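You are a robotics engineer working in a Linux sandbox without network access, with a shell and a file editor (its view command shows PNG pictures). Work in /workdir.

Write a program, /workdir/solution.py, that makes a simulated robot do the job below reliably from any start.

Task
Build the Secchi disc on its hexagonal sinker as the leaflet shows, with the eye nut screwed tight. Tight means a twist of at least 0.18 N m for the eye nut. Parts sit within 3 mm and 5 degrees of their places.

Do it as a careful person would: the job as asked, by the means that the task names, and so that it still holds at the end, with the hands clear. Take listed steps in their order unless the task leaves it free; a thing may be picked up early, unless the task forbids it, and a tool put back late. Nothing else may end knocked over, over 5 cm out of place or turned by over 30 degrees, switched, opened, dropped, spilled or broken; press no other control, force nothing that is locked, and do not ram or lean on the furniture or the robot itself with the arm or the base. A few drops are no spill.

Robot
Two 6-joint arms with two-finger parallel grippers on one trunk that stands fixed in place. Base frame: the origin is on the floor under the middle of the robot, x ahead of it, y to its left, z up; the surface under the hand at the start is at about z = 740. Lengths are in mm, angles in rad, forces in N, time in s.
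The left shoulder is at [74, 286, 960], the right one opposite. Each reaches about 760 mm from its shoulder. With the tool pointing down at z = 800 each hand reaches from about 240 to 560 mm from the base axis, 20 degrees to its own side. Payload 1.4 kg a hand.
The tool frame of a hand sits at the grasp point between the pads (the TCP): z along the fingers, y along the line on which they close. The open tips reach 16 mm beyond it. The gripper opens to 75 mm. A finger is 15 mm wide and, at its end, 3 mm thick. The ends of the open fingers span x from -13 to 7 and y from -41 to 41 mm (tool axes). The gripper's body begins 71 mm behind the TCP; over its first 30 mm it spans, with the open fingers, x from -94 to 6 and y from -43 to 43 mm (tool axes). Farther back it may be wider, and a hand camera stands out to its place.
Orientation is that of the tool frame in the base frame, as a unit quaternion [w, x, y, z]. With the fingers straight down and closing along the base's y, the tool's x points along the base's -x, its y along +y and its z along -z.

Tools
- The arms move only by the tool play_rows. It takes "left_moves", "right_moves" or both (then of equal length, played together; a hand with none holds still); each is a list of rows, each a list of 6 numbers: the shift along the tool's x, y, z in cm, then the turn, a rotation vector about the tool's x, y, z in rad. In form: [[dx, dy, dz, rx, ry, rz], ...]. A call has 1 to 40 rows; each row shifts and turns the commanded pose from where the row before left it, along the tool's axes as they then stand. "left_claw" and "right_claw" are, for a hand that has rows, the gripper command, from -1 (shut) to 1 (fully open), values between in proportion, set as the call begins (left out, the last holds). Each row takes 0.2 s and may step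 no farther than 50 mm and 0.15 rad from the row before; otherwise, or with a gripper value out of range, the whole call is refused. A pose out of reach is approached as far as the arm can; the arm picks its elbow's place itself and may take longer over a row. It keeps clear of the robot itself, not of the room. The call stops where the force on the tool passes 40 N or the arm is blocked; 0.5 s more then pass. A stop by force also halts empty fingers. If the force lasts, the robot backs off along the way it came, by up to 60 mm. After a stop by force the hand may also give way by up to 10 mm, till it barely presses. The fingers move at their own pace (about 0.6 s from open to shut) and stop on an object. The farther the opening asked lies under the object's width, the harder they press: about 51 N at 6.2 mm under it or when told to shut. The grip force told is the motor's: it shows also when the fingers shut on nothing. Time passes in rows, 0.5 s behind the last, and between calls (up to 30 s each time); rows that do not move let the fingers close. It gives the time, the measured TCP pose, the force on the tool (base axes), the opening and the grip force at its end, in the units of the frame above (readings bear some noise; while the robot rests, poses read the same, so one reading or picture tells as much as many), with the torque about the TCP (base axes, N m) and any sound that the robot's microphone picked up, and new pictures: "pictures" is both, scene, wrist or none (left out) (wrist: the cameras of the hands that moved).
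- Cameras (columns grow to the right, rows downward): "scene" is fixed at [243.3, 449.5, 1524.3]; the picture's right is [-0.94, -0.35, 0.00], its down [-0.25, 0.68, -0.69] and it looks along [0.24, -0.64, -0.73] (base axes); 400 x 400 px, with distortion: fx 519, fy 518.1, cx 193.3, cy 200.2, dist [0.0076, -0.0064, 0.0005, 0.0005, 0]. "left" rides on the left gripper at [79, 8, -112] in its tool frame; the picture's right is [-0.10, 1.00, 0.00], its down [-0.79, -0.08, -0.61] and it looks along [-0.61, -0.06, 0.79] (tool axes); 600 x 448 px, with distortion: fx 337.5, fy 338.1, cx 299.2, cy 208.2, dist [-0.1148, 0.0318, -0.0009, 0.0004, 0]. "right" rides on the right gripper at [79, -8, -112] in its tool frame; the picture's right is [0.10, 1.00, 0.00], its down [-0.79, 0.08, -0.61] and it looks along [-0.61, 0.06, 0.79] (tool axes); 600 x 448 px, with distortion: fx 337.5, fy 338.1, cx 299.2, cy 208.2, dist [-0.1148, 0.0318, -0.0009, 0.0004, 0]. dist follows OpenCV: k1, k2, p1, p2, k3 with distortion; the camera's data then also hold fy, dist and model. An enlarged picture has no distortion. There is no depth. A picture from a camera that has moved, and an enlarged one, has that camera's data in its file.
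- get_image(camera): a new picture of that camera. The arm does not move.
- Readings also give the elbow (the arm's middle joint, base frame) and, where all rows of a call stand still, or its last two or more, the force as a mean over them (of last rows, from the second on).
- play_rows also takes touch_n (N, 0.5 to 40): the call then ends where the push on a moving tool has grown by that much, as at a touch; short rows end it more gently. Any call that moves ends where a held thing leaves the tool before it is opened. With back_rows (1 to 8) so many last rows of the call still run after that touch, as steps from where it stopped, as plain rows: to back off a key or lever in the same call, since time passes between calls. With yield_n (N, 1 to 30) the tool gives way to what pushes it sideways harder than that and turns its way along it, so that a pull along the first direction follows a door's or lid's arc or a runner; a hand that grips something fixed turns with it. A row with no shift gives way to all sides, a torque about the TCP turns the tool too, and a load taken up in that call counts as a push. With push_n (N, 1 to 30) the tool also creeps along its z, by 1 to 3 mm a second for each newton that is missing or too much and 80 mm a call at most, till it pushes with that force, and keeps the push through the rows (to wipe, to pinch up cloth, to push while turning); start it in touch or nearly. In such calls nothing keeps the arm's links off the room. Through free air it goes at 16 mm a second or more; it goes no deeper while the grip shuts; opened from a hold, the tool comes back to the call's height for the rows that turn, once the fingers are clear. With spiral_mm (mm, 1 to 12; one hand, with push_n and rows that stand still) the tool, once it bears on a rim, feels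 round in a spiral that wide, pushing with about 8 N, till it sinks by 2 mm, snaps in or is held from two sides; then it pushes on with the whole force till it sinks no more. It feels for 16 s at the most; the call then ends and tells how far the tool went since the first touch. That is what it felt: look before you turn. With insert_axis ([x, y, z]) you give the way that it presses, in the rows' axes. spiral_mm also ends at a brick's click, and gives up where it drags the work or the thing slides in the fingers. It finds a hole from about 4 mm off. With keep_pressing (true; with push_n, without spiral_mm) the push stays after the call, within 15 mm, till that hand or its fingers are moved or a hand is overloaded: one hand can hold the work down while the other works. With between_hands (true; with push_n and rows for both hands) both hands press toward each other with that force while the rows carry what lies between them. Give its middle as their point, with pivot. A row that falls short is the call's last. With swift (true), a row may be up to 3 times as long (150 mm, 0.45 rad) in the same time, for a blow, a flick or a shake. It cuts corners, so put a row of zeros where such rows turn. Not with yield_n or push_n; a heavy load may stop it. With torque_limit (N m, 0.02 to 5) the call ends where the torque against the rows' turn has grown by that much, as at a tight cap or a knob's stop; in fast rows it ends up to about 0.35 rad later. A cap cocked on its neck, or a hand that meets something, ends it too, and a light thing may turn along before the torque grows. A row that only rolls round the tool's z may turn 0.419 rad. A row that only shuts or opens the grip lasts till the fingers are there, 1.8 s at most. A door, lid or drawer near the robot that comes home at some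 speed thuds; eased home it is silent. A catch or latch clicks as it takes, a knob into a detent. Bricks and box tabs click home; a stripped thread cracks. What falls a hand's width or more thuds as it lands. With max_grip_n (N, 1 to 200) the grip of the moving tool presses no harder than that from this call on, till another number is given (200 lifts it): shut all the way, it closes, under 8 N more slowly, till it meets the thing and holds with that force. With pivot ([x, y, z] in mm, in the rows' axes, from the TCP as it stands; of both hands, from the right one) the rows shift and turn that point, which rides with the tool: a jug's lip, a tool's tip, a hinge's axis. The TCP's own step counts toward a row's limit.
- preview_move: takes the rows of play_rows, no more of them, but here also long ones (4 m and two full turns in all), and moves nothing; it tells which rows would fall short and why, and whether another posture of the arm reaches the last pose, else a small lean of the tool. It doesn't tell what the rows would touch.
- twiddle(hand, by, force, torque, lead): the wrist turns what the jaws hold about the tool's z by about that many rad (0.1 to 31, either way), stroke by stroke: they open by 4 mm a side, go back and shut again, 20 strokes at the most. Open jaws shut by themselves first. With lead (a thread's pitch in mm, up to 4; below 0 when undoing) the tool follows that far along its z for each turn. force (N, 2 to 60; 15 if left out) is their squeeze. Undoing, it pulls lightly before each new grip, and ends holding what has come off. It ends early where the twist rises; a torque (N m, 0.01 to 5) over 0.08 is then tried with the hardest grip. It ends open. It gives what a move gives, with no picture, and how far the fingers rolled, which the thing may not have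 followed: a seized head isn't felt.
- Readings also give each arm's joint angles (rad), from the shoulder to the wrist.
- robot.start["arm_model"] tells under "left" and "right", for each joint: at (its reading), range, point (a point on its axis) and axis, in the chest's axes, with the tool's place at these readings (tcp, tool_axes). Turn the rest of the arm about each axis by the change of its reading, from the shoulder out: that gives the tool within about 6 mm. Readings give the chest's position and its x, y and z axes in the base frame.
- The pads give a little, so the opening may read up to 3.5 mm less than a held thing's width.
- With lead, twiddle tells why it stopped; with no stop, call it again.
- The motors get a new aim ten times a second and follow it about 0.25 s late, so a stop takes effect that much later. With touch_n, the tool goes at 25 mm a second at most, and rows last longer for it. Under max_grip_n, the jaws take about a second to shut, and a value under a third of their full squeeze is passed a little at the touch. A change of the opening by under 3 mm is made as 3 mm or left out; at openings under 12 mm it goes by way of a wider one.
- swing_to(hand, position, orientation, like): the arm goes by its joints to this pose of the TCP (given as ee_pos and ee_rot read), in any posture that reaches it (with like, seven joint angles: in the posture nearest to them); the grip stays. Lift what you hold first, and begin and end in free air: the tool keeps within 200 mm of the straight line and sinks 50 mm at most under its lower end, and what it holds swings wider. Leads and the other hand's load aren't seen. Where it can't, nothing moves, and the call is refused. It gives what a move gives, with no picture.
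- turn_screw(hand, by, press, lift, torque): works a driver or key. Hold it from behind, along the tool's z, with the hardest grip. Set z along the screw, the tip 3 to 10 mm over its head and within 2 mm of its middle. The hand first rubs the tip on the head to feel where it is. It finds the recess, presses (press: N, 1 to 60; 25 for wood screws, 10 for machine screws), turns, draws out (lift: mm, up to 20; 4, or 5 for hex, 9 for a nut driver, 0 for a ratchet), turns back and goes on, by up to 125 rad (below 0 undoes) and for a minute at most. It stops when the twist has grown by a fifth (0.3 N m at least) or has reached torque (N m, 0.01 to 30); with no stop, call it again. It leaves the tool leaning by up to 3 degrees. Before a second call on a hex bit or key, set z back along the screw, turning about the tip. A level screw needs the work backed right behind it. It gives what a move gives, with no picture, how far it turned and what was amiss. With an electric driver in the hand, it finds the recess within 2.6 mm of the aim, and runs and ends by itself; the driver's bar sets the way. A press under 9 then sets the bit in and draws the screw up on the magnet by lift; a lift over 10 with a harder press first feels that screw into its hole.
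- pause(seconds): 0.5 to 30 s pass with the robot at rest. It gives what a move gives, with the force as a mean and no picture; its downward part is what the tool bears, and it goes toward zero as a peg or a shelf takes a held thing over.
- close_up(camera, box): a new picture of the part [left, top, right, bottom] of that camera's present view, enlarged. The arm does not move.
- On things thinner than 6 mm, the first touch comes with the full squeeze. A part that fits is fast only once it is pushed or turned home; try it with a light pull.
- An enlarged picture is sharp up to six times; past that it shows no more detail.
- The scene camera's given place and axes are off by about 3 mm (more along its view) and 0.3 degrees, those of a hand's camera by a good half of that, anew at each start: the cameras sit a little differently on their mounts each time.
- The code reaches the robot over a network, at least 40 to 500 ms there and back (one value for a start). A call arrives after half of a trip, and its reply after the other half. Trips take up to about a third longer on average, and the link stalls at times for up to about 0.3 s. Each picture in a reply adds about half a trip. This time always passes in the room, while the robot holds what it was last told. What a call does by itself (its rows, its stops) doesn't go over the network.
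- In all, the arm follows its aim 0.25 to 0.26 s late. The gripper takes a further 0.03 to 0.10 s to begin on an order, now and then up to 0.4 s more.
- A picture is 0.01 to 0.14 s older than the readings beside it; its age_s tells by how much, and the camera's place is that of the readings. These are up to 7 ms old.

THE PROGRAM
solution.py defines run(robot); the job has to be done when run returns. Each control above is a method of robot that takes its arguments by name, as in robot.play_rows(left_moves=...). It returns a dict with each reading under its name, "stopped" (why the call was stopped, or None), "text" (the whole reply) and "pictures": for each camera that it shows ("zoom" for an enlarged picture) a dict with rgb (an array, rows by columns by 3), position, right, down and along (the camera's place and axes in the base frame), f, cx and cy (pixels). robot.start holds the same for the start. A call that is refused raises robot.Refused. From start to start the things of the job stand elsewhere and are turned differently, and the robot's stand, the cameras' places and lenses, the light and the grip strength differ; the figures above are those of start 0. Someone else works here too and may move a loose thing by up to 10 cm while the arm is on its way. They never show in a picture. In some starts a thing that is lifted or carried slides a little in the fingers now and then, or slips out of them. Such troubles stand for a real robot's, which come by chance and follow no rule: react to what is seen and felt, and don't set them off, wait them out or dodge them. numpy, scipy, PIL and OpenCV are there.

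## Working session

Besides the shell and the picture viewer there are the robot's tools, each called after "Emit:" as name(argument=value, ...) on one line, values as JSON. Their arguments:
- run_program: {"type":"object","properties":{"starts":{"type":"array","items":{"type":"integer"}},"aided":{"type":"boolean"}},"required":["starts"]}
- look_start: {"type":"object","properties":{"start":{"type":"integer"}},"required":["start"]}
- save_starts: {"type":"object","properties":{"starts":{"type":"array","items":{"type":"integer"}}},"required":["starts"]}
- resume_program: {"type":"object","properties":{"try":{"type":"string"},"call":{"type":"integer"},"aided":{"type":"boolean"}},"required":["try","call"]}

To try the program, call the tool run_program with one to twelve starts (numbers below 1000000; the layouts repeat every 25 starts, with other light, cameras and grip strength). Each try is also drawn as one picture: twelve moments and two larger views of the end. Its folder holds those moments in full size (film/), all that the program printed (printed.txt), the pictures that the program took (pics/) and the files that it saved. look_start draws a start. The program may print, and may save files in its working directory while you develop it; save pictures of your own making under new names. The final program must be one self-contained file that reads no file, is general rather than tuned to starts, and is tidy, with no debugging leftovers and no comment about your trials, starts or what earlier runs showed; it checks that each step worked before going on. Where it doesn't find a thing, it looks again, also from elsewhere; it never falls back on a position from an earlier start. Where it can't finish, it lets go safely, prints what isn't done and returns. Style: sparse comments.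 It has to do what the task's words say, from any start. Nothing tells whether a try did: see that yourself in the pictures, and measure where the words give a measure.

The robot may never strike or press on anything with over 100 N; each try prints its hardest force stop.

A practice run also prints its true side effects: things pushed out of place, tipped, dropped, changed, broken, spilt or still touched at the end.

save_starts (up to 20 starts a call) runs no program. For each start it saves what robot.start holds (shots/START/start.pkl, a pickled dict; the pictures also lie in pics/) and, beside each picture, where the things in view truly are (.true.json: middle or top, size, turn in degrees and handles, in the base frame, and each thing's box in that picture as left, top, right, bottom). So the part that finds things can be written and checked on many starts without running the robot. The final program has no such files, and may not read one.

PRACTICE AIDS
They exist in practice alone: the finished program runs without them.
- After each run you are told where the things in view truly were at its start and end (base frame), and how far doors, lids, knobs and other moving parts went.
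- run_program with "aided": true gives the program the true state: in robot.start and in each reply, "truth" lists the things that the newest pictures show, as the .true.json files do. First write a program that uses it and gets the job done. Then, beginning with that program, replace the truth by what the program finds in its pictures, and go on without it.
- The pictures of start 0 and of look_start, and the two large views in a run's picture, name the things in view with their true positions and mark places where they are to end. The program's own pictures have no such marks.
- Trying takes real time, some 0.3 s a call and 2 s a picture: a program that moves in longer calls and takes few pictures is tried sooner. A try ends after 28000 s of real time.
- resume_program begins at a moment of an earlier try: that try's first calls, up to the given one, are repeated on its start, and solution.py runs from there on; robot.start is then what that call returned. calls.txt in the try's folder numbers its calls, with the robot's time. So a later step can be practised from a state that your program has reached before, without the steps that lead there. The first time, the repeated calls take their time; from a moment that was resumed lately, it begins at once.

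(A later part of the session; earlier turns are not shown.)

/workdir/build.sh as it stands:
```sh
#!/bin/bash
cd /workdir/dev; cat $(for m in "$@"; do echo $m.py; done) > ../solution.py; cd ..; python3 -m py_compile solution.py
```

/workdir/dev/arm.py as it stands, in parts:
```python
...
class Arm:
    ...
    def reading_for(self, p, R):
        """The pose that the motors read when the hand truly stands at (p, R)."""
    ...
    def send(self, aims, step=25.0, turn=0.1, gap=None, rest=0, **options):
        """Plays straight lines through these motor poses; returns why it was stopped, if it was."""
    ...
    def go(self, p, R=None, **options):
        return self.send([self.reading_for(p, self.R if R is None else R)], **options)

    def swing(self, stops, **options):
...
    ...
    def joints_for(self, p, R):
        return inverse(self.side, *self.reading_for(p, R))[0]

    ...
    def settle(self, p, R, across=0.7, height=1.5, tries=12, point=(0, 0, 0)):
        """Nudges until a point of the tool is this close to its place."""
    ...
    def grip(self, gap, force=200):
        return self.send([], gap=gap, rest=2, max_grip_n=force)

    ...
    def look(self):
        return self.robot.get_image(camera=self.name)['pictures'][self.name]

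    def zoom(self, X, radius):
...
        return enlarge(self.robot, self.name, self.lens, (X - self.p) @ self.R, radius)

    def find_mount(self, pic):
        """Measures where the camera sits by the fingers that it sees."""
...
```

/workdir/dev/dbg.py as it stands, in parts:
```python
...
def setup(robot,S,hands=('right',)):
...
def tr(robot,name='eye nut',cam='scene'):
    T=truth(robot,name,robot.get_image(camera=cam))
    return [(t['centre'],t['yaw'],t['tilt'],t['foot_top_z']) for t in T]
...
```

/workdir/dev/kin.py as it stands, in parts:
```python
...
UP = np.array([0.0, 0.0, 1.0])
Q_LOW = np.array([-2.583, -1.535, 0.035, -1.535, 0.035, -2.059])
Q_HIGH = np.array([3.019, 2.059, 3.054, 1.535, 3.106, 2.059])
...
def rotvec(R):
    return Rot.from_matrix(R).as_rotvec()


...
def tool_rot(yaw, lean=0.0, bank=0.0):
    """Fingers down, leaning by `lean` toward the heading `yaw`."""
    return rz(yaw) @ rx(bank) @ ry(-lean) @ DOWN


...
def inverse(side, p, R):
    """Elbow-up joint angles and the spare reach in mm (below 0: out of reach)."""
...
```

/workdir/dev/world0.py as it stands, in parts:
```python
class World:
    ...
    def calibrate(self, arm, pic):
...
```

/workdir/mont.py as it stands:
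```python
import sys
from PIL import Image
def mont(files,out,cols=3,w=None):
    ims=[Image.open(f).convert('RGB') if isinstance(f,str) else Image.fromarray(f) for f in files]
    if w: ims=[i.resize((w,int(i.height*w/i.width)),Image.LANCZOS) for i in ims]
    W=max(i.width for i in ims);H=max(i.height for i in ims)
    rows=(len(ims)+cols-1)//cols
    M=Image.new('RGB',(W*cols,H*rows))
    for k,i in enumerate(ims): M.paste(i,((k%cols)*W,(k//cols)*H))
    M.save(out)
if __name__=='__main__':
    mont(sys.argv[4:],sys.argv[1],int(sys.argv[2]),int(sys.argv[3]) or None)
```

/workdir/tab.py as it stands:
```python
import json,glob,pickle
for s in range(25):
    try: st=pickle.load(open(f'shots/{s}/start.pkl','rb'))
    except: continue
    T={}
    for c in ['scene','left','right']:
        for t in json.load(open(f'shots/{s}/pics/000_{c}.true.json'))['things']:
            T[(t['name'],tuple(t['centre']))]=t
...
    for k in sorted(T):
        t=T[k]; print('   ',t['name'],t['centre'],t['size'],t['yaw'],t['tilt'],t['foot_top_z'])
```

```bash
cd /workdir; cat dev/arm.py dev/world0.py dev/dbg.py dev/e8.py; cat dv.py
```

```text
# What the motors don't tell: joint offsets, tilt and shift of the arm's foot, give under weight,
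# play in the first joint, link lengths, the hand's seat on the wrist, and last four that pass as the arm moves.
ERROR_SIZE = np.r_[0.025, 0.025, 0.025, 0.04, 0.05, 0.03, 0.012, 0.012, 10, 10, 5, 0.002, 0.004, 0.012, 0.012,
                   0.0007, 1.5, 1.5, 0.004, 0.004, 0.004, 1.5, 1.5, 1.5, 0.0015, 0.6, 0.6, 0.5]
PLAY = 0.0017
VIEW_NOISE = np.array([0.002, 0.002, 0.002, 0.2, 0.2, 0.2])
STILL = [0.0] * 6


def true_pose(side, q, play, error):
    p, R, points, axes = forward(side, q)
    centres = ((points[1] + points[2]) / 2, (points[2] + points[3]) / 2, points[4], p - 30 * R[:, 0] - 95 * R[:, 2])
    moments = np.array([1.2, 1.0, 0.85, 0.65])[:, None] * centres
    q = q + error[:6]
    q[0] += error[24] - play * (PLAY + error[15])
    for j in range(1, 5):
        arm = moments[j - 1:].sum(0) - (3.7, 2.5, 1.5, 0.65)[j - 1] * points[j]
        q[j] += error[10 + j] * 0.00981 * (axes[j, 1] * arm[0] - axes[j, 0] * arm[1])
    p, R, points, _ = forward(side, q)
    p = p + error[16] * (points[2] - points[1]) / UPPER + error[17] * (points[3] - points[2]) / FORE + R @ error[21:24]
    tilt = rot([error[6], error[7], 0])
    return points[0] + tilt @ (p - points[0]) + error[8:11] + error[25:], tilt @ R @ rot(error[18:21])


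class Arm:
    """One arm. Its poses are true ones: what the motors read, corrected by what its camera has seen."""

    def __init__(self, robot, name):
        self.robot, self.name, self.side = robot, name, 1 if name == 'left' else -1
        self.error, self.cov = np.zeros(len(ERROR_SIZE)), np.diag(ERROR_SIZE ** 2)
        self.q, self.play, self.mount, self.views = None, 0.0, np.zeros(3), 0
        self.note(robot.start)
        self.aim = self.read

    def note(self, reply):
        w, x, y, z = reply[self.name + '_ee_rot']
        self.read = np.array(reply[self.name + '_ee_pos'], float), Rot.from_quat([x, y, z, w]).as_matrix()
        q = inverse(self.side, *self.read)[0]
        joints = np.delete(reply[self.name + '_joint angles'], 2)
        if np.abs(q - joints).max() > 0.02:
            q = joints
        if self.q is not None:
            keep = np.ones(len(ERROR_SIZE))
            keep[24], keep[25:] = np.exp(-abs(q[0] - self.q[0]) / 0.01), np.exp(-np.linalg.norm(q - self.q) / 0.8)
            self.error = self.error * keep
            self.cov = self.cov * np.outer(keep, keep) + np.diag((1 - keep ** 2) * ERROR_SIZE ** 2)
            self.play = self.play_at(q)
        self.q, self.reply = q, reply
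        self.gap = float(reply[self.name + '_finger_gap'])
        self.force = np.array(reply[self.name + '_force'], float)
        self.p, self.R = true_pose(self.side, self.q, self.play, self.error)

    def play_at(self, q):
        return float(np.clip(self.play + (q[0] - self.q[0]) / PLAY, -1, 1))

    def reading_for(self, p, R):
        """The pose that the motors read when the hand truly stands at (p, R)."""
        rp, rR = p, R
        for _ in range(4):
            q = inverse(self.side, rp, rR)[0]
            fp, fR = forward(self.side, q)[:2]
            tp, tR = true_pose(self.side, q, self.play_at(q), self.error)
            rp, rR = p + fp - tp, R @ tR.T @ fR
        return rp, rR

    def send(self, aims, step=25.0, turn=0.1, gap=None, rest=0, **options):
        """Plays straight lines through these motor poses; returns why it was stopped, if it was."""
        rows, (p0, R0) = [], self.aim
        for p, R in aims:
            v = rotvec(R0.T @ R)
            n = int(max(1, np.ceil(np.linalg.norm(p - p0) / step), np.ceil(np.linalg.norm(v) / turn)))
            rows += [np.r_[(p - p0) @ R0 @ rot(v * i / n) / (10 * n), v / n].tolist() for i in range(n)]
            p0, R0 = p, R
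        rows += [STILL] * rest
        if gap is not None:
            options[self.name + '_claw'] = float(np.clip(gap / 37.5 - 1, -1, 1))
        for i in range(0, len(rows), 40):
            self.note(self.robot.play_rows(**{self.name + '_moves': rows[i:i + 40]}, **options))
            if self.reply['stopped']:
                self.aim = self.read
                return self.reply['stopped']
        astray = np.linalg.norm(p0 - self.read[0]) > 25 or np.linalg.norm(rotvec(R0.T @ self.read[1])) > 0.1
        self.aim = self.read if astray else (p0, R0)
        return None

    def go(self, p, R=None, **options):
        return self.send([self.reading_for(p, self.R if R is None else R)], **options)

    def swing(self, stops, **options):
        """Goes through these joint angles, each joint at an even pace."""
        aims, q0 = [], inverse(self.side, *self.aim)[0]
        for q in stops:
            n = int(np.ceil(np.abs(q - q0).max() / 0.06)) + 1
            aims += [forward(self.side, q0 + (q - q0) * (i + 1) / n)[:2] for i in range(n)]
            q0 = q
        return self.send(aims, step=45, turn=0.14, **options)

    def joints_for(self, p, R):
        return inverse(self.side, *self.reading_for(p, R))[0]

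    def nudge(self, p, R, gain=1.0, **options):
        """Moves by what the hand lacks of (p, R), so that sag and friction are made up for."""
        rp, rR = self.reading_for(p, R)
        shift, turn = gain * (rp - self.read[0]), gain * rotvec(rR @ self.read[1].T)
        return self.send([(self.aim[0] + shift, rot(turn) @ self.aim[1])], **options)

    def settle(self, p, R, across=0.7, height=1.5, tries=12, point=(0, 0, 0)):
        """Nudges until a point of the tool is this close to its place."""
        for _ in range(tries):
            miss = p + R @ point - self.p - self.R @ point
            if np.hypot(miss[0], miss[1]) < across and abs(miss[2]) < height:
                return True
            if self.nudge(p, R, 0.75, step=8):
                return False
        return False

    def grip(self, gap, force=200):
        return self.send([], gap=gap, rest=2, max_grip_n=force)

    def adopt(self, pic):
        """Gives a picture of this hand's camera the hand's true pose, and masks the hand in it."""
        view = View(pic)
        p, R = self.read
        view.R, view.t = self.R @ R.T @ view.R, self.p + self.R @ ((view.t - p) @ R + self.mount)
        for hull in hand_hulls(self.gap):
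            view.hide(hull @ self.R.T + self.p, 2)
        return view

    def look(self):
        return self.robot.get_image(camera=self.name)['pictures'][self.name]

    def zoom(self, X, radius):
        """An enlarged picture of the ball round X."""
        return enlarge(self.robot, self.name, self.lens, (X - self.p) @ self.R, radius)

    def find_mount(self, pic):
        """Measures where the camera sits by the fingers that it sees."""
        self.mount = np.zeros(3)
        view = self.adopt(pic)
        view.R, view.t = self.R.T @ view.R, (view.t - self.p) @ self.R
        view.hidden[:] = 0
        fit = Fit([view], lambda eye: finger_edges(self.gap), np.eye(3), np.zeros(3), [1e-5] * 3 + [1.5] * 3, (4, 3, 2, 1, 1))
        if fit.support > 0.45:
            self.mount = -fit.t
        view.t = view.t + self.mount
        self.lens = view
        return fit.support

    def doubt(self, origin):
        """How the world seems to turn about `origin` and shift for each error, and the covariance of that."""
        A = np.zeros((6, len(ERROR_SIZE)))
        for i, h in enumerate(0.02 * ERROR_SIZE):
            p, R = true_pose(self.side, self.q, self.play, self.error + h * np.eye(len(ERROR_SIZE))[i])
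            back = self.R @ R.T
            A[:, i] = np.r_[rotvec(back), back @ (origin - p) + self.p - origin] / h
        S = A @ self.cov @ A.T
        return A, S + np.diag(VIEW_NOISE ** 2 + 0.002 * np.diag(S))

    def learn(self, A, S, fit):
        K = self.cov @ A.T @ np.linalg.inv(S)
        self.error = self.error + K @ fit.x
        self.cov = self.cov - K @ (S - fit.cov) @ K.T
        self.p, self.R = true_pose(self.side, self.q, self.play, self.error)
        self.views += 1


def enlarge(robot, camera, wide, X, radius):
    u, v = wide.project(X)
    half = np.clip(radius * wide.scale(X) / wide.h, 1 / 12, 1 / 2) * np.array([wide.w, wide.h])
    centre = np.clip([u, v], half, [wide.w, wide.h] - half)
    box = [int(round(k)) for k in np.r_[centre - half, centre + half]]
    return robot.close_up(camera=camera, box=box)['pictures']['zoom']


class World:
    def __init__(self, origin, R):
        self.origin, self.R = origin, R
        self.disc = STAND_AT.copy()
        self.top = HEX_H

    def landmarks(self, eye):
        E = np.concatenate([board_edges(eye), sinker_edges(eye), stud_edges(eye, self.top)])
        if self.disc is None:
            return E
        return np.concatenate([not_behind_disc(E, eye, self.disc + 2 * UP), moved(disc_edges(eye - self.disc), np.eye(3), self.disc)])

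    def rough_turn(self, view):
        """The turn of a camera that lays the board on the green in its picture."""
        v, u = np.mgrid[3:view.h:7, 3:view.w:7].reshape(2, -1)
        vote = np.where(greenness(view.rgb)[v, u] > 0.17, 1, -1) * (view.hidden[v, u] == 0)
        rays = view.rays(np.stack([u, v], 1)[vote != 0]) @ self.R
        vote, eye = vote[vote != 0], (view.t - self.origin) @ self.R

        def cost(turn, soft):
            D = rays @ rot(turn).T
            slope = D[:, :2] / np.minimum(D[:, 2:], -1e-3)

            def level(z, centre):
                return eye[:2] + slope * (z - eye[2]) - centre[:2]
            depth = (BOARD_HALF - np.abs(level(-2, BOARD_AT))).min(1)
            depth = np.minimum(depth, np.hypot(*level(9, PLAIN).T) - 38)
            depth = np.minimum(depth, np.hypot(*level(self.disc[2] + 4, self.disc).T) - DISC_R)
            return -np.mean(vote * np.tanh(depth / soft))
        turn = np.zeros(3)
        for soft in (15, 4):
            simplex = turn + np.r_[np.zeros((1, 3)), np.eye(3) * soft * 0.003]
            turn = minimize(cost, turn, args=(soft,), method='Nelder-Mead',
                            options=dict(initial_simplex=simplex, xatol=1e-3, fatol=1e-4)).x
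        return self.R @ turn

    def calibrate(self, arm, pic):
        view = arm.adopt(pic)
        A, S = arm.doubt(self.origin)
        start, reaches = None, (4, 3, 2, 1.5, 1)
        if np.sqrt(np.diag(S))[3:].max() > 4:
            turn = -self.rough_turn(view)
            start, reaches = np.r_[turn, rot(turn) @ (self.origin - view.t) + view.t - self.origin], (12, 9, 7, 5, 4, 3, 2, 1.5, 1)
        fit = Fit([view], self.landmarks, self.R, self.origin, S, reaches, start)
        print('cal', arm.name, np.degrees(fit.x[:3]), fit.x[3:], np.sqrt(np.diag(S))[3:], round(fit.support, 2), fit.count)
        if fit.support > 0.35 and fit.count > 40:
            arm.learn(A, S, fit)
        return fit
import pickle
np.set_printoptions(precision=2,suppress=True,linewidth=170)
def keep(name,obj): pickle.dump(obj,open(name+'.pkl','wb'))
def truth(robot,name,r=None):
    r=r or robot.start
    T=r['truth']
    if isinstance(T,dict): T=T.get('things',sum([v['things'] if isinstance(v,dict) else v for v in T.values()],[]))
    return [t for t in T if name in t['name']]
def setup(robot,S,hands=('right',)):
    arms={h:Arm(robot,h) for h in ('left','right')}
    W=World(np.array(S,float),np.eye(3))
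    for h,a in arms.items():
        a.find_mount(robot.start['pictures'][h])
        a.swing([a.joints_for(np.array([250,a.side*430,980.]),tool_rot(0))])
    for h in hands:
        a=arms[h];az=np.arctan2(S[1]-300*a.side,S[0]-60)
        for dy,lean,d in ((0,.2,300),(-.7,.5,240),(.5,.6,200)):
            R=tool_rot(az+dy*a.side,lean);p=W.origin+[0,0,40]-R@unit([-.68,0,.73])*d-R@[79,0,-112];p[2]=max(p[2],865)
            a.swing([a.joints_for(p,R)],rest=1);W.calibrate(a,a.look())
    return arms,W
def nut_guess(t):
    a=np.radians(t['yaw']);x=np.array([np.cos(a),np.sin(a),0]);k=np.radians(t['tilt']);z=-np.cross(UP,x)*np.sin(k)+UP*np.cos(k)
    return np.stack([x,np.cross(z,x),z],1),np.array(t['centre'])-25*z
def tr(robot,name='eye nut',cam='scene'):
    T=truth(robot,name,robot.get_image(camera=cam))
    return [(t['centre'],t['yaw'],t['tilt'],t['foot_top_z']) for t in T]
def about(a,c,R):
    "pose with tool point that is now at c staying at c"
    return c-R@((c-a.p)@a.R)
def held_nut(a,g=(1,0,10.),angles=np.arange(0,360,12)):
    c=a.p+a.R@g
    v=a.adopt(a.zoom(c-8*UP,42));best=None
    for ang in angles:
        R=a.R@ry(np.radians(ang))@rz(np.pi/2)
        sh=lambda eye: moved(nut_edges(eye+31*UP),np.eye(3),-31*UP)
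        f=Fit([v],sh,R,c,[.1]*3+[1.5]*3,(3,2,1.2,.7))
        if best is None or f.support>best.support: best=f
    f=Fit([v],sh,best.R,best.t,[.1]*3+[1.5]*3,(1.2,.7,.5))
    print('held',round(f.support,2),np.degrees(np.arccos(f.R[2,2])),(f.t-a.p)@a.R,f.R[:,2]@a.R)
    return a.R.T@f.R,(f.t-31*f.R[:,2]-a.p)@a.R
def upright(a,Rh,yaw):
    "tool rotation that holds the thing upright"
    n=Rh[:,2];R=tool_rot(yaw,np.arctan2(-n[0],-n[2]));m=R@n;ax=np.cross(m,UP)
    return rot(ax)@R
def run(robot):
    arms,W=setup(robot,[492,-20,748]);a=arms['right']
    Rn,tn=nut_guess(truth(robot,'eye nut')[0])
    yaw=np.arctan2(Rn[1,2],Rn[0,2]);R=tool_rot(yaw,.0)
    c=tn+31*Rn[:,2];p=c-R@[1,0,10]
    a.swing([a.joints_for(p+[0,0,60],R)],rest=1)
    a.go(p+[0,0,25],R,gap=55,rest=2);W.calibrate(a,a.look())
    v=a.adopt(a.zoom(tn+25*Rn[:,2],32));f=Fit([v],nut_edges,Rn,tn,[.05]*3+[2]*3,(3,2,1.5,1,.7,.5));print(f.x,f.support)
    c=f.t+31*f.R[:,2];p=c-R@[1,0,10];print(c)
    a.go(p,R,step=6);print(a.settle(p,R,.8,1.),a.p-p)
    a.grip(0,1.0);g=np.array([1,0,10.])
    a.go(a.p+[0,0,45],R,step=4,rest=2);held_nut(a)
    c=np.array([350,-220,800.])
    for lean in (-.35,.6):
        R=tool_rot(.3,lean);print(inverse(-1,c-R@g,R));a.go(c-R@g,R,step=15,turn=.07,rest=2)
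    a.grip(0,30);print(a.gap)
    Rh,th=held_nut(a);print(tr(robot,cam='right'))
    az=.575;R=upright(a,Rh,az-.9);tip=W.origin+[0,0,87]
    a.go(a.p+[0,0,90]);a.swing([a.joints_for(tip+[0,0,12]-R@th+R@[0,0,0],R)],rest=1)
    W.calibrate(a,a.look());Rh,th=held_nut(a);R=upright(a,Rh,az-.9)
    print(a.settle(tip+[0,0,3]-R@th,R,.6,1.,point=th));W.calibrate(a,a.look());print(a.settle(tip+[0,0,3]-R@th,R,.6,1.,point=th))
    a.zoom(tip,40)
    def rep(tag): print(tag,a.reply['stopped'],a.p+a.R@th-tip,a.aim[0]-a.read[0],a.force,a.reply['right_ft_torque'],a.gap,a.reply.get('sound'),tr(robot,cam='right'))
    for i in range(6):
        foot=a.p+a.R@th
        a.nudge(np.r_[tip[:2],foot[2]-2]-R@th,R,1.,rest=2);rep('down')
    a.zoom(tip,40)
    for i in range(9):
        R=rz(-.2)@R if 0 else rz(.2)@R
        a.nudge(np.r_[tip[:2],(a.p+a.R@th)[2]]-R@th,R,1.,rest=1,turn=.07);rep('ccw')
    for i in range(9):
        R=rz(-.2)@R
        a.nudge(np.r_[tip[:2],(a.p+a.R@th)[2]]-R@th,R,1.,rest=1,turn=.07);rep('cw')
    a.zoom(tip,40)
    a.grip(55);rep('open');a.go(a.p-30*a.R[:,2],rest=3);rep('away');a.zoom(tip,40)
import json,pickle,glob,os,sys,numpy as np,cv2
from PIL import Image
np.set_printoptions(precision=2,suppress=True,linewidth=170)
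def load_mods(*names):
    g={}
    exec(''.join(open(f'/workdir/dev/{n}.py').read() for n in names),g)
    return g
def pic(path):
    path=path.replace('.png','')
    d=json.load(open(path+'.json'));d['rgb']=np.array(Image.open(path+'.png').convert('RGB'));return d
def dots(img,uv,col=(255,0,255),k=1,r=1):
    for u,v in np.reshape(uv,(-1,2)):
        if np.isfinite(u) and abs(u)<1e4 and abs(v)<1e4: cv2.circle(img,(int(round(((u+.5)*k-.5)*16)),int(round(((v+.5)*k-.5)*16))),int(r*16),col,-1,cv2.LINE_AA,4)
    return img
def big(img,k): return cv2.resize(img,None,fx=k,fy=k,interpolation=cv2.INTER_CUBIC)
def grid(img,k=2,step=50):
    I=big(img,k)
    for x in range(0,img.shape[1],step):
        cv2.line(I,(x*k,0),(x*k,8),(255,255,0));cv2.putText(I,str(x),(x*k+2,18),0,.4,(255,255,0))
    for y in range(0,img.shape[0],step):
        cv2.line(I,(0,y*k),(8,y*k),(255,255,0));cv2.putText(I,str(y),(10,y*k+4),0,.4,(255,255,0))
    return I
from mont import mont
```

```bash
cd /workdir; ls runs/012_start24 runs/012_start24/pics; cat mont.py; python3 tab.py | head -60; cat runs/012_start24/calls.txt | tail -50 | cut -c1-200
```

```text
runs/012_start24:
calls.txt
film
film.png
pics
printed.txt
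solution.py

runs/012_start24/pics:
000_left.json
000_left.png
000_right.json
000_right.png
000_scene.json
000_scene.png
006_right.json
006_right.png
008_right.json
008_right.png
012_right.json
012_right.png
016_right.json
016_right.png
017_zoom.json
017_zoom.png
031_zoom.json
031_zoom.png
036_zoom.json
036_zoom.png
037_right.json
037_right.png
041_right.json
041_right.png
042_zoom.json
042_zoom.png
055_right.json
055_right.png
067_zoom.json
067_zoom.png
069_right.json
069_right.png
071_right.json
071_right.png
074_right.json
074_right.png
076_right.json
076_right.png
078_right.json
078_right.png
081_right.json
081_right.png
082_zoom.json
082_zoom.png
084_right.json
084_right.png
086_right.json
086_right.png
089_right.json
089_right.png
091_right.json
091_right.png
094_right.json
094_right.png
096_right.json
096_right.png
098_right.json
098_right.png
101_right.json
101_right.png
103_right.json
103_right.png
105_right.json
105_right.png
108_right.json
108_right.png
110_right.json
110_right.png
112_right.json
112_right.png
114_right.json
114_right.png
117_right.json
117_right.png
119_right.json
119_right.png
121_right.json
121_right.png
123_right.json
123_right.png
124_zoom.json
124_zoom.png
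127_right.json
127_right.png
129_right.json
129_right.png
130_zoom.json
130_zoom.png
import sys
from PIL import Image
def mont(files,out,cols=3,w=None):
    ims=[Image.open(f).convert('RGB') if isinstance(f,str) else Image.fromarray(f) for f in files]
    if w: ims=[i.resize((w,int(i.height*w/i.width)),Image.LANCZOS) for i in ims]
    W=max(i.width for i in ims);H=max(i.height for i in ims)
    rows=(len(ims)+cols-1)//cols
    M=Image.new('RGB',(W*cols,H*rows))
    for k,i in enumerate(ims): M.paste(i,((k%cols)*W,(k//cols)*H))
    M.save(out)
if __name__=='__main__':
    mont(sys.argv[4:],sys.argv[1],int(sys.argv[2]),int(sys.argv[3]) or None)
--- 0 [270.1, 44.6, 996.4] [292.7, -264.1, 975.4] [0.2, -0.1, 959.8] [ 243.3  449.5 1524.3]
    brass collar [504.0, -369.0, 744.0] [30.0, 29.0, 9.0] 47.0 0 [740.0, 749.0]
    eye nut [451.0, -282.0, 757.0] [38.0, 23.0, 50.0] -130.0 104 [739.0, 774.0]
    green work board [492.0, -70.0, 757.0] [530.0, 210.0, 34.0] -90.0 0 [740.0, 774.0]
    hexagonal sinker [492.0, -120.0, 791.0] [50.0, 58.0, 87.0] -90.0 0 [748.0, 835.0]
    quartered disc [492.0, 90.0, 774.0] [200.0, 200.0, 20.0] -90.0 0 [764.0, 784.0]
    rubber cushion [433.0, -44.0, 752.0] [34.0, 32.0, 8.0] -78.0 0 [748.0, 756.0]
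    rubber cushion [453.0, -218.0, 752.0] [34.0, 32.0, 8.0] 125.0 0 [748.0, 756.0]
    secchi disc leaflet [698.0, -117.0, 883.0] [420.0, 145.0, 287.0] -91.0 0 [740.0, 1027.0]
--- 1 [312.9, 113.7, 975.6] [335.0, -207.7, 975.0] [-0.2, 0.0, 959.8] [ 210.8  155.9 1715.4]
    brass collar [396.0, -196.0, 752.0] [30.0, 29.0, 9.0] 22.0 0 [748.0, 757.0]
    eye nut [484.0, -79.0, 757.0] [38.0, 23.0, 50.0] -130.0 104 [739.0, 774.0]
    green work board [492.0, 30.0, 757.0] [530.0, 210.0, 34.0] -90.0 0 [740.0, 774.0]
    hexagonal sinker [492.0, -20.0, 791.0] [50.0, 58.0, 87.0] -90.0 0 [748.0, 835.0]
    quartered disc [492.0, 190.0, 774.0] [200.0, 200.0, 20.0] -90.0 0 [764.0, 784.0]
    rubber cushion [440.0, 65.0, 752.0] [34.0, 32.0, 8.0] 110.0 0 [748.0, 756.0]
    rubber cushion [465.0, -197.0, 752.0] [34.0, 32.0, 8.0] -29.0 0 [748.0, 756.0]
    secchi disc leaflet [699.0, 5.0, 883.0] [420.0, 145.0, 287.0] -92.0 0 [740.0, 1027.0]
--- 2 [267.6, 43.6, 975.6] [307.5, -247.6, 975.4] [-0.0, -0.0, 960.2] [ 233.2 -637.1 1502.4]
    brass collar [393.0, -316.0, 744.0] [30.0, 29.0, 9.0] 111.0 0 [740.0, 749.0]
    eye nut [449.0, -308.0, 749.0] [38.0, 23.0, 50.0] -120.0 104 [730.0, 768.0]
    green work board [492.0, -20.0, 757.0] [530.0, 210.0, 34.0] -90.0 0 [740.0, 774.0]
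    hexagonal sinker [492.0, -70.0, 791.0] [50.0, 58.0, 87.0] -90.0 0 [748.0, 835.0]
    quartered disc [492.0, 140.0, 774.0] [200.0, 200.0, 20.0] -90.0 0 [764.0, 784.0]
    rubber cushion [443.0, -158.0, 752.0] [34.0, 32.0, 8.0] -108.0 0 [748.0, 756.0]
    rubber cushion [515.0, -196.0, 752.0] [34.0, 32.0, 8.0] 14.0 0 [748.0, 756.0]
    secchi disc leaflet [699.0, -116.0, 883.0] [420.0, 145.0, 287.0] -92.0 0 [740.0, 1027.0]
--- 3 [303.6, 139.7, 1008.7] [294.3, -155.9, 975.4] [0.1, -0.1, 960.0] [ 118.1 -799.5 1697.5]
    brass collar [554.0, -217.0, 744.0] [30.0, 29.0, 9.0] -93.0 0 [740.0, 749.0]
    eye nut [481.0, -28.0, 757.0] [38.0, 23.0, 50.0] 155.0 104 [739.0, 774.0]
    green work board [492.0, 80.0, 757.0] [530.0, 210.0, 34.0] -90.0 0 [740.0, 774.0]
    hexagonal sinker [492.0, 30.0, 791.0] [50.0, 58.0, 87.0] -90.0 0 [748.0, 835.0]
    quartered disc [492.0, 240.0, 774.0] [200.0, 200.0, 20.0] -90.0 0 [764.0, 784.0]
    rubber cushion [404.0, -102.0, 752.0] [34.0, 32.0, 8.0] 47.0 0 [748.0, 756.0]
    rubber cushion [421.0, -27.0, 752.0] [34.0, 32.0, 8.0] 103.0 0 [748.0, 756.0]
    secchi disc leaflet [703.0, 41.0, 883.0] [420.0, 145.0, 287.0] -90.0 0 [740.0, 1027.0]
--- 4 [267.1, 61.3, 974.9] [323.2, -225.5, 975.3] [-0.1, 0.1, 960.1] [ 138.3  848.8 1724.7]
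    brass collar [524.0, -244.0, 749.0] [30.0, 29.0, 9.0] 116.0 21 [738.0, 760.0]
    eye nut [408.0, -237.0, 753.0] [38.0, 23.0, 50.0] 33.0 117 [728.0, 779.0]
    green work board [492.0, 30.0, 757.0] [530.0, 210.0, 34.0] -90.0 0 [740.0, 774.0]
    hexagonal sinker [492.0, -20.0, 791.0] [50.0, 58.0, 87.0] -90.0 0 [748.0, 835.0]
    quartered disc [492.0, 190.0, 774.0] [200.0, 200.0, 20.0] -90.0 0 [764.0, 784.0]
    rubber cushion [389.0, -170.0, 752.0] [34.0, 32.0, 8.0] 71.0 0 [748.0, 756.0]
    rubber cushion [499.0, -189.0, 752.0] [34.0, 32.0, 8.0] -174.0 0 [748.0, 756.0]
    secchi disc leaflet [698.0, 28.0, 883.0] [420.0, 145.0, 287.0] -92.0 0 [740.0, 1027.0]
--- 5 [265.0, 456.9, 1010.8] [256.5, -467.1, 1012.2] [0.1, 0.1, 960.1] [  -6.  -803.1 1868.7]
    brass collar [527.0, -194.0, 749.0] [30.0, 29.0, 9.0] -110.0 21 [738.0, 760.0]
    eye nut [628.0, -223.0, 749.0] [38.0, 23.0, 50.0] 73.0 104 [730.0, 768.0]
    quartered disc [542.0, 240.0, 774.0] [200.0, 200.0, 20.0] -90.0 0 [764.0, 784.0]
    rubber cushion [478.0, -51.0, 752.0] [34.0, 32.0, 8.0] 104.0 0 [748.0, 756.0]
    rubber cushion [546.0, 111.0, 752.0] [34.0, 32.0, 8.0] 1.0 0 [748.0, 756.0]
--- 6 [262.3, 74.8, 975.8] [273.0, -191.8, 1028.0] [-0.0, 0.0, 960.0] [ 218.  -795.1 1349.9]
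    brass collar [433.0, -180.0, 751.0] [30.0, 29.0, 9.0] 104.0 29 [739.0, 764.0]
    eye nut [554.0, -44.0, 757.0] [38.0, 23.0, 50.0] -152.0 104 [739.0, 774.0]
    green work board [542.0, -70.0, 757.0] [530.0, 210.0, 34.0] -90.0 0 [740.0, 774.0]
    hexagonal sinker [542.0, -120.0, 791.0] [50.0, 58.0, 87.0] -90.0 0 [748.0, 835.0]
    quartered disc [542.0, 90.0, 774.0] [200.0, 200.0, 20.0] -90.0 0 [764.0, 784.0]
    rubber cushion [490.0, -37.0, 752.0] [34.0, 32.0, 8.0] -122.0 0 [748.0, 756.0]
    rubber cushion [558.0, -368.0, 744.0] [34.0, 32.0, 8.0] -14.0 0 [740.0, 748.0]
--- 7 [279.2, 439.0, 974.1] [288.0, -169.5, 1000.5] [-0.0, 0.0, 960.0] [ 209.8  100.6 1759.7]
59 95.6 s get_image
60 97.2 s play_rows
61 97.6 s get_image
62 99.2 s play_rows
63 99.5 s get_image
64 101.1 s play_rows
65 101.4 s get_image
66 101.9 s close_up
67 103.7 s play_rows
68 104.1 s get_image
69 106.3 s play_rows
70 106.6 s get_image
71 108.4 s play_rows
72 108.7 s get_image
73 110.7 s play_rows
74 110.9 s get_image
75 112.7 s play_rows
76 113.0 s get_image
77 114.8 s play_rows
78 115.1 s get_image
79 116.9 s play_rows
80 117.2 s get_image
81 118.9 s play_rows
82 119.3 s get_image
83 121.1 s play_rows
84 121.4 s get_image
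85 123.3 s play_rows
86 123.6 s get_image
87 125.4 s play_rows
88 125.7 s get_image
89 127.5 s play_rows
90 127.8 s get_image
91 129.6 s play_rows
92 129.9 s get_image
93 131.7 s play_rows
94 132.0 s get_image
95 133.8 s play_rows
96 134.1 s get_image
97 135.9 s play_rows
98 136.2 s get_image
99 138.0 s play_rows
100 138.2 s get_image
101 140.0 s play_rows
102 140.4 s get_image
103 140.9 s close_up
104 142.6 s play_rows
105 143.1 s get_image
106 145.1 s play_rows
107 145.4 s get_image
108 145.9 s close_upTraceback (most recent call last):
  File "/workdir/tab.py", line 9, in <module>
    print('---',s,st['left_ee_pos'],st['right_ee_pos'],st['chest position'],st['pictures']['scene']['position'])
    ~~~~~^^^^^^^^^^^^^^^^^^^^^^^^^^^^^^^^^^^^^^^^^^^^^^^^^^^^^^^^^^^^^^^^^^^^^^^^^^^^^^^^^^^^^^^^^^^^^^^^^^^^^^^
BrokenPipeError: [Errno 32] Broken pipe
```

```bash
cd /workdir; python3 mont.py m.png 3 520 runs/012_start24/pics/{017,031,036,042,067,082,124,130}_zoom.png runs/012_start24/pics/101_right.png
```

```text
(no output)
```

View /workdir/m.png

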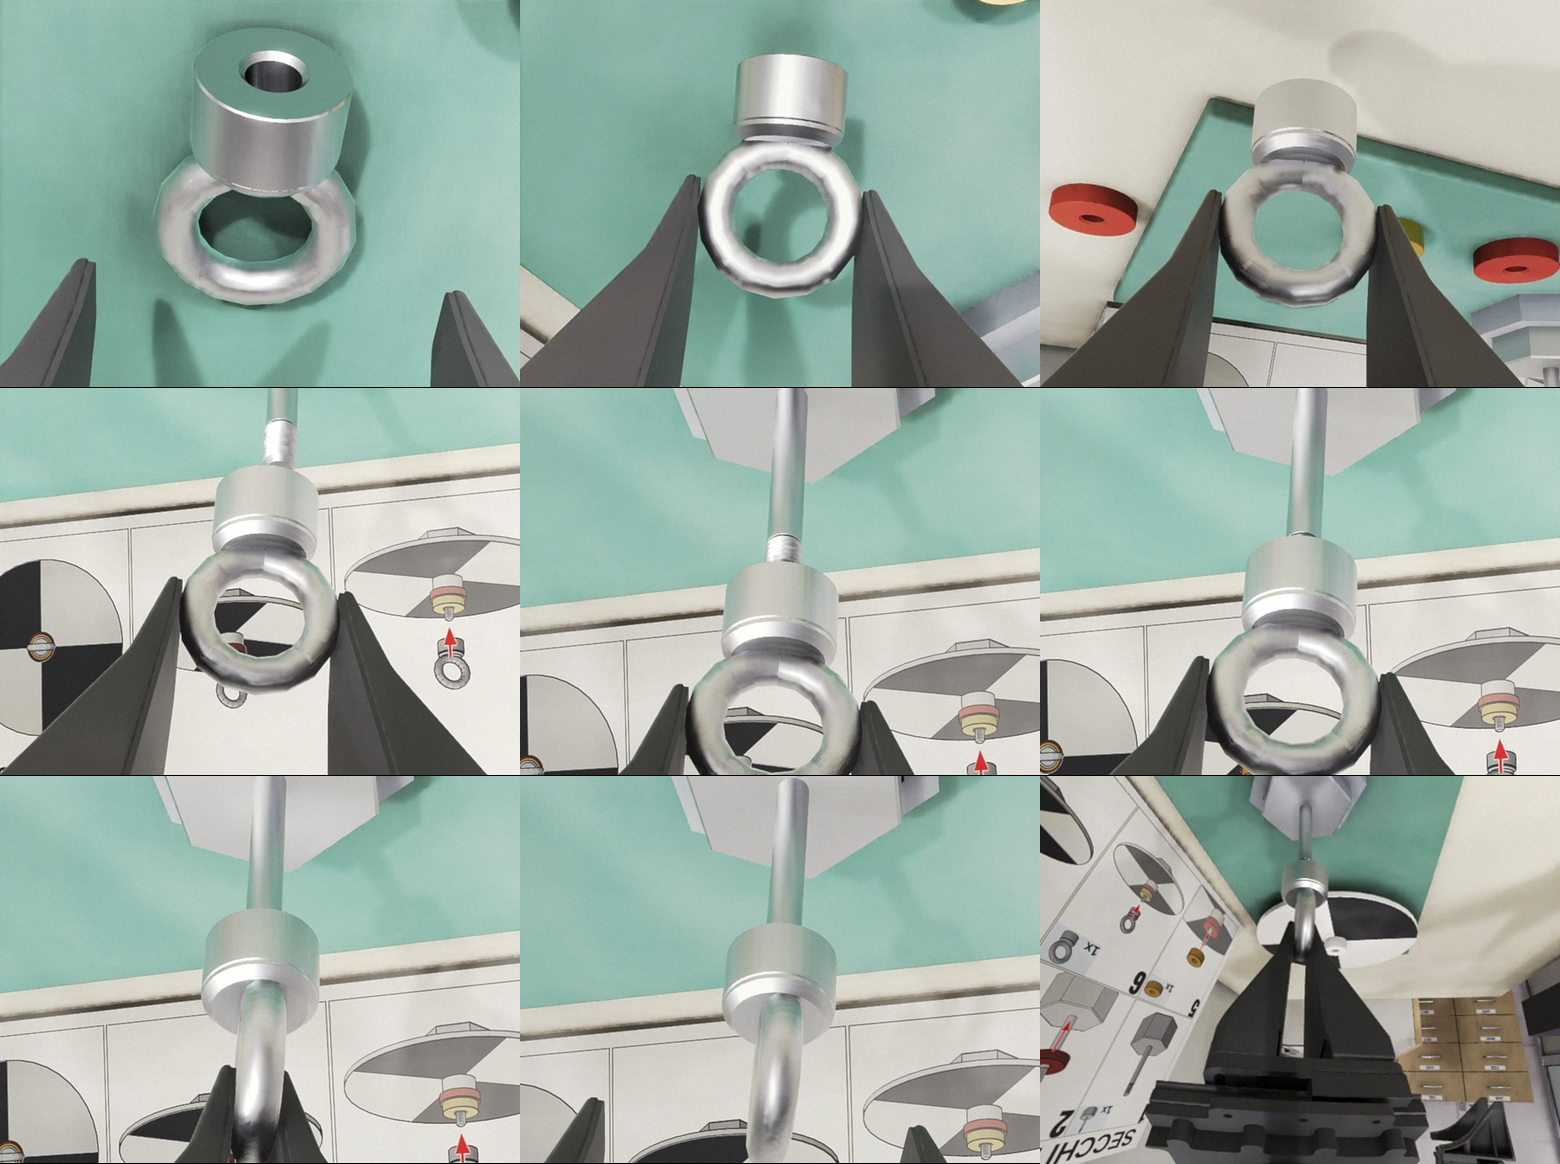

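```bash
cd /workdir
cat > dev/e9.py <<'E'
def run(robot):
    arms,W=setup(robot,[492,-20,748]);a=arms['right']
    az=.575;lean=.52;g=np.array([-2.,0,2.])
    c=np.array([492,-20,830+31.])
    for y in np.arange(-1.6,1.7,.2):
        R=tool_rot(az+y,lean);q,s=inverse(-1,c-R@g,R);print(round(y,1),q,round(s),((q>Q_LOW)&(q<Q_HIGH)).all())
    def rep(tag): print(tag,a.reply['stopped'],a.p+a.R@g-c,a.aim[0]-a.read[0],round(np.degrees(rotvec(a.aim[1]@a.read[1].T)[2]),1),a.force,a.reply['right_ft_torque'],a.gap,a.reply.get('sound'),tr(robot,cam='right'))
    y0,y1=az+1.0,az-1.0
    def pose(y,dz=0):
        R=tool_rot(y,lean);return c+dz*UP-R@g,R
    ycur=np.radians(-19)
    p,R=pose(ycur,45)
    a.swing([a.joints_for(p,R)],gap=55,rest=1);W.calibrate(a,a.look())
    for k in range(26):
        ys=np.linspace(ycur,y0,8)[1:]
        dz=45 if k==0 else 0
        a.send([a.reading_for(*pose(y,dz)) for y in ys],gap=55,turn=.12)
        if k==0: W.calibrate(a,a.look());a.go(*pose(y0),step=10)
        a.settle(*pose(y0),1.,1.5,point=g)
        rep('at')
        a.grip(0,12);rep('shut')
        if k<3:
            for y in np.linspace(y0,y1,5)[1:]:
                a.send([a.reading_for(*pose(yy)) for yy in np.linspace(y+.5,y,6)[1:]],turn=.11);rep('  turn')
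        else:
            a.send([a.reading_for(*pose(y)) for y in np.linspace(y0,y1,21)[1:]],turn=.11);rep('  turn')
        a.grip(55);ycur=y1
        if k%4==0:a.zoom(c-20*UP,40)
        T=tr(robot,cam='right')
        if T: c[2]=T[0][3][0]+31.
        if c[2]<820+31: break
E
./build.sh kin cam fit shapes arm world0 dbg e9; grep -n "robot.start" dev/*.py | head
```

```text
dev/arm.py:34:        self.note(robot.start)
dev/dbg.py:5:    r=r or robot.start
dev/dbg.py:13:        a.find_mount(robot.start['pictures'][h])
dev/e6.py:7:    print(robot.start['truth'] if 0 else '')
dev/mot0.py:9:        s.r = robot.start
```

```bash
cd /workdir; python3 - <<'E'
s=open('dev/dbg.py').read()
s=s.replace("""        a.find_mount(robot.start['pictures'][h])
""","""        if a.p[2]<930: a.go(a.p+[0,0,60],gap=75,rest=2)
        a.find_mount(a.look())
""")
open('dev/dbg.py','w').write(s)
E
./build.sh kin cam fit shapes arm world0 dbg e9
```

```text
(no output)
```

Emit:
resume_program(try="012_start24", call=106, aided=true)

```text
start 24: the program ran to its end; ended at 680 s after 302 calls; force stops 0; side effects: none; picture: runs/013_start24/film.png
truly, at the start (base frame, mm): rubber cushion middle [430.0, -91.0, 752.0], turned -152.0 degrees; rubber cushion middle [481.0, -258.0, 744.0], turned 60.0 degrees; quartered disc middle [492.0, 190.0, 774.0], turned -90.0 degrees; brass collar middle [436.0, -149.0, 752.0], turned -121.0 degrees; eye nut middle [502.0, -149.0, 757.0], turned 135.0 degrees; hexagonal sinker middle [492.0, -20.0, 791.0], turned -90.0 degrees; green work board middle [492.0, 30.0, 757.0], turned -90.0 degrees; secchi disc leaflet middle [692.0, -25.0, 883.0], turned -90.0 degrees
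truly, at the end (base frame, mm): rubber cushion middle [418.0, -90.0, 752.0], turned -154.0 degrees; quartered disc middle [488.0, 189.0, 774.0], turned -92.0 degrees; brass collar middle [422.0, -148.0, 752.0], turned -122.0 degrees; eye nut middle [482.0, -21.0, 848.0], turned 44.0 degrees; hexagonal sinker middle [482.0, -21.0, 791.0], turned -94.0 degrees; green work board middle [484.0, 29.0, 757.0], turned -92.0 degrees; secchi disc leaflet middle [692.0, -25.0, 883.0], turned -90.0 degrees
73.0])]
shut None [ 0.74 -0.34 -2.05] [-0.69  0.32  2.05] 0.1 [-3.  -0.7  0.5] [0.05, -0.12, -0.08] 24.8 None [([492.0, -20.0, 848.0], 51.0, 0, [823.0, 873.0])]
  turn stopped in row 20 (right hand): the held thing left the tool; the commanded pose is now the measured one [13.6  -1.48  8.15] [0. 0. 0.] 0.0 [-8.3 -6.9 -1.9] [0.04, -0.1, -0.08] 0.0 None [([482.0, -21.0, 848.0], 44.0, 0, [823.0, 873.0])]
at None [-0.23  0.19  0.84] [ 2.25 -1.29 -1.49] -0.2 [-3.  -1.3 -0.9] [-0.01, -0.02, 0.01] 54.6 None [([482.0, -21.0, 848.0], 44.0, 0, [823.0, 873.0])]
shut None [-6.86 -0.67 -1.25] [ 9.75 -1.59  0.51] -0.2 [-3.8 -1.   0.3] [0.05, -0.08, -0.06] 25.4 None [([484.0, -20.0, 848.0], 48.0, 1, [823.0, 874.0])]
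  turn stopped in row 10 (right hand): the held thing left the tool; the commanded pose is now the measured one [-1.52  7.19 -0.6 ] [0. 0. 0.] 0.0 [ 0.7 -0.6  0.5] [0.09, 0.12, 0.15] 8.8 None [([482.0, -21.0, 848.0], 44.0, 0, [823.0, 873.0])]
at None [0.08 0.19 0.34] [ 0.15 -0.39 -2.11] 1.0 [-3.2 -1.5  0.7] [-0.05, 0.03, -0.02] 55.0 None [([482.0, -21.0, 848.0], 44.0, 0, [823.0, 873.0])]
shut None [-7.95 -1.95 -3.25] [8.35 1.71 1.39] 0.9 [2.  1.2 1.2] [-0.01, -0.08, -0.11] 25.2 None [([483.0, -21.0, 848.0], 49.0, 0, [823.0, 873.0])]
  turn None [ 4.23 -3.01 -1.9 ] [-4.23  2.94  2.01] -0.1 [ -8.1 -10.2  -0.7] [0.17, -0.02, 0.26] 28.1 None [([482.0, -20.0, 848.0], 44.0, 0, [823.0, 873.0])]
at None [-0.12  0.18  0.64] [ 0.34  0.54 -3.23] 0.8 [-2.1 -0.8  0.1] [-0.02, -0.02, -0.02] 55.0 None [([482.0, -21.0, 848.0], 44.0, 0, [823.0, 873.0])]
shut None [-6.59 -0.22 -1.56] [ 7.14  0.64 -1.13] 1.1 [-1.8 -0.7  0.3] [0.1, -0.1, -0.16] 25.2 None [([484.0, -20.0, 848.0], 48.0, 1, [823.0, 874.0])]
  turn stopped in row 11 (right hand): the held thing left the tool; the commanded pose is now the measured one [-0.65  5.54 -0.4 ] [0. 0. 0.] 0.0 [ 0.7 -0.9 -0.3] [0.15, 0.04, 0.23] 10.9 None [([482.0, -21.0, 848.0], 44.0, 0, [823.0, 873.0])]
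at None [-0.23 -0.21  0.95] [ 0.68  0.53 -3.01] 1.0 [-4.1 -1.7  0.1] [-0.01, -0.02, -0.02] 54.6 None [([482.0, -21.0, 848.0], 44.0, 0, [823.0, 873.0])]
shut None [-7.39 -0.45 -2.95] [8.18 0.43 0.79] 1.0 [-1.8 -0.5 -0.1] [0.04, -0.11, -0.15] 25.2 None [([483.0, -21.0, 848.0], 49.0, 0, [823.0, 873.0])]
  turn stopped in row 11 (right hand): the held thing left the tool; the commanded pose is now the measured one [ 0.05  4.93 -0.77] [0. 0. 0.] 0.0 [ 0.5 -0.1  0.2] [0.16, 0.0, 0.19] 10.9 None [([482.0, -21.0, 848.0], 44.0, 0, [823.0, 873.0])]
```

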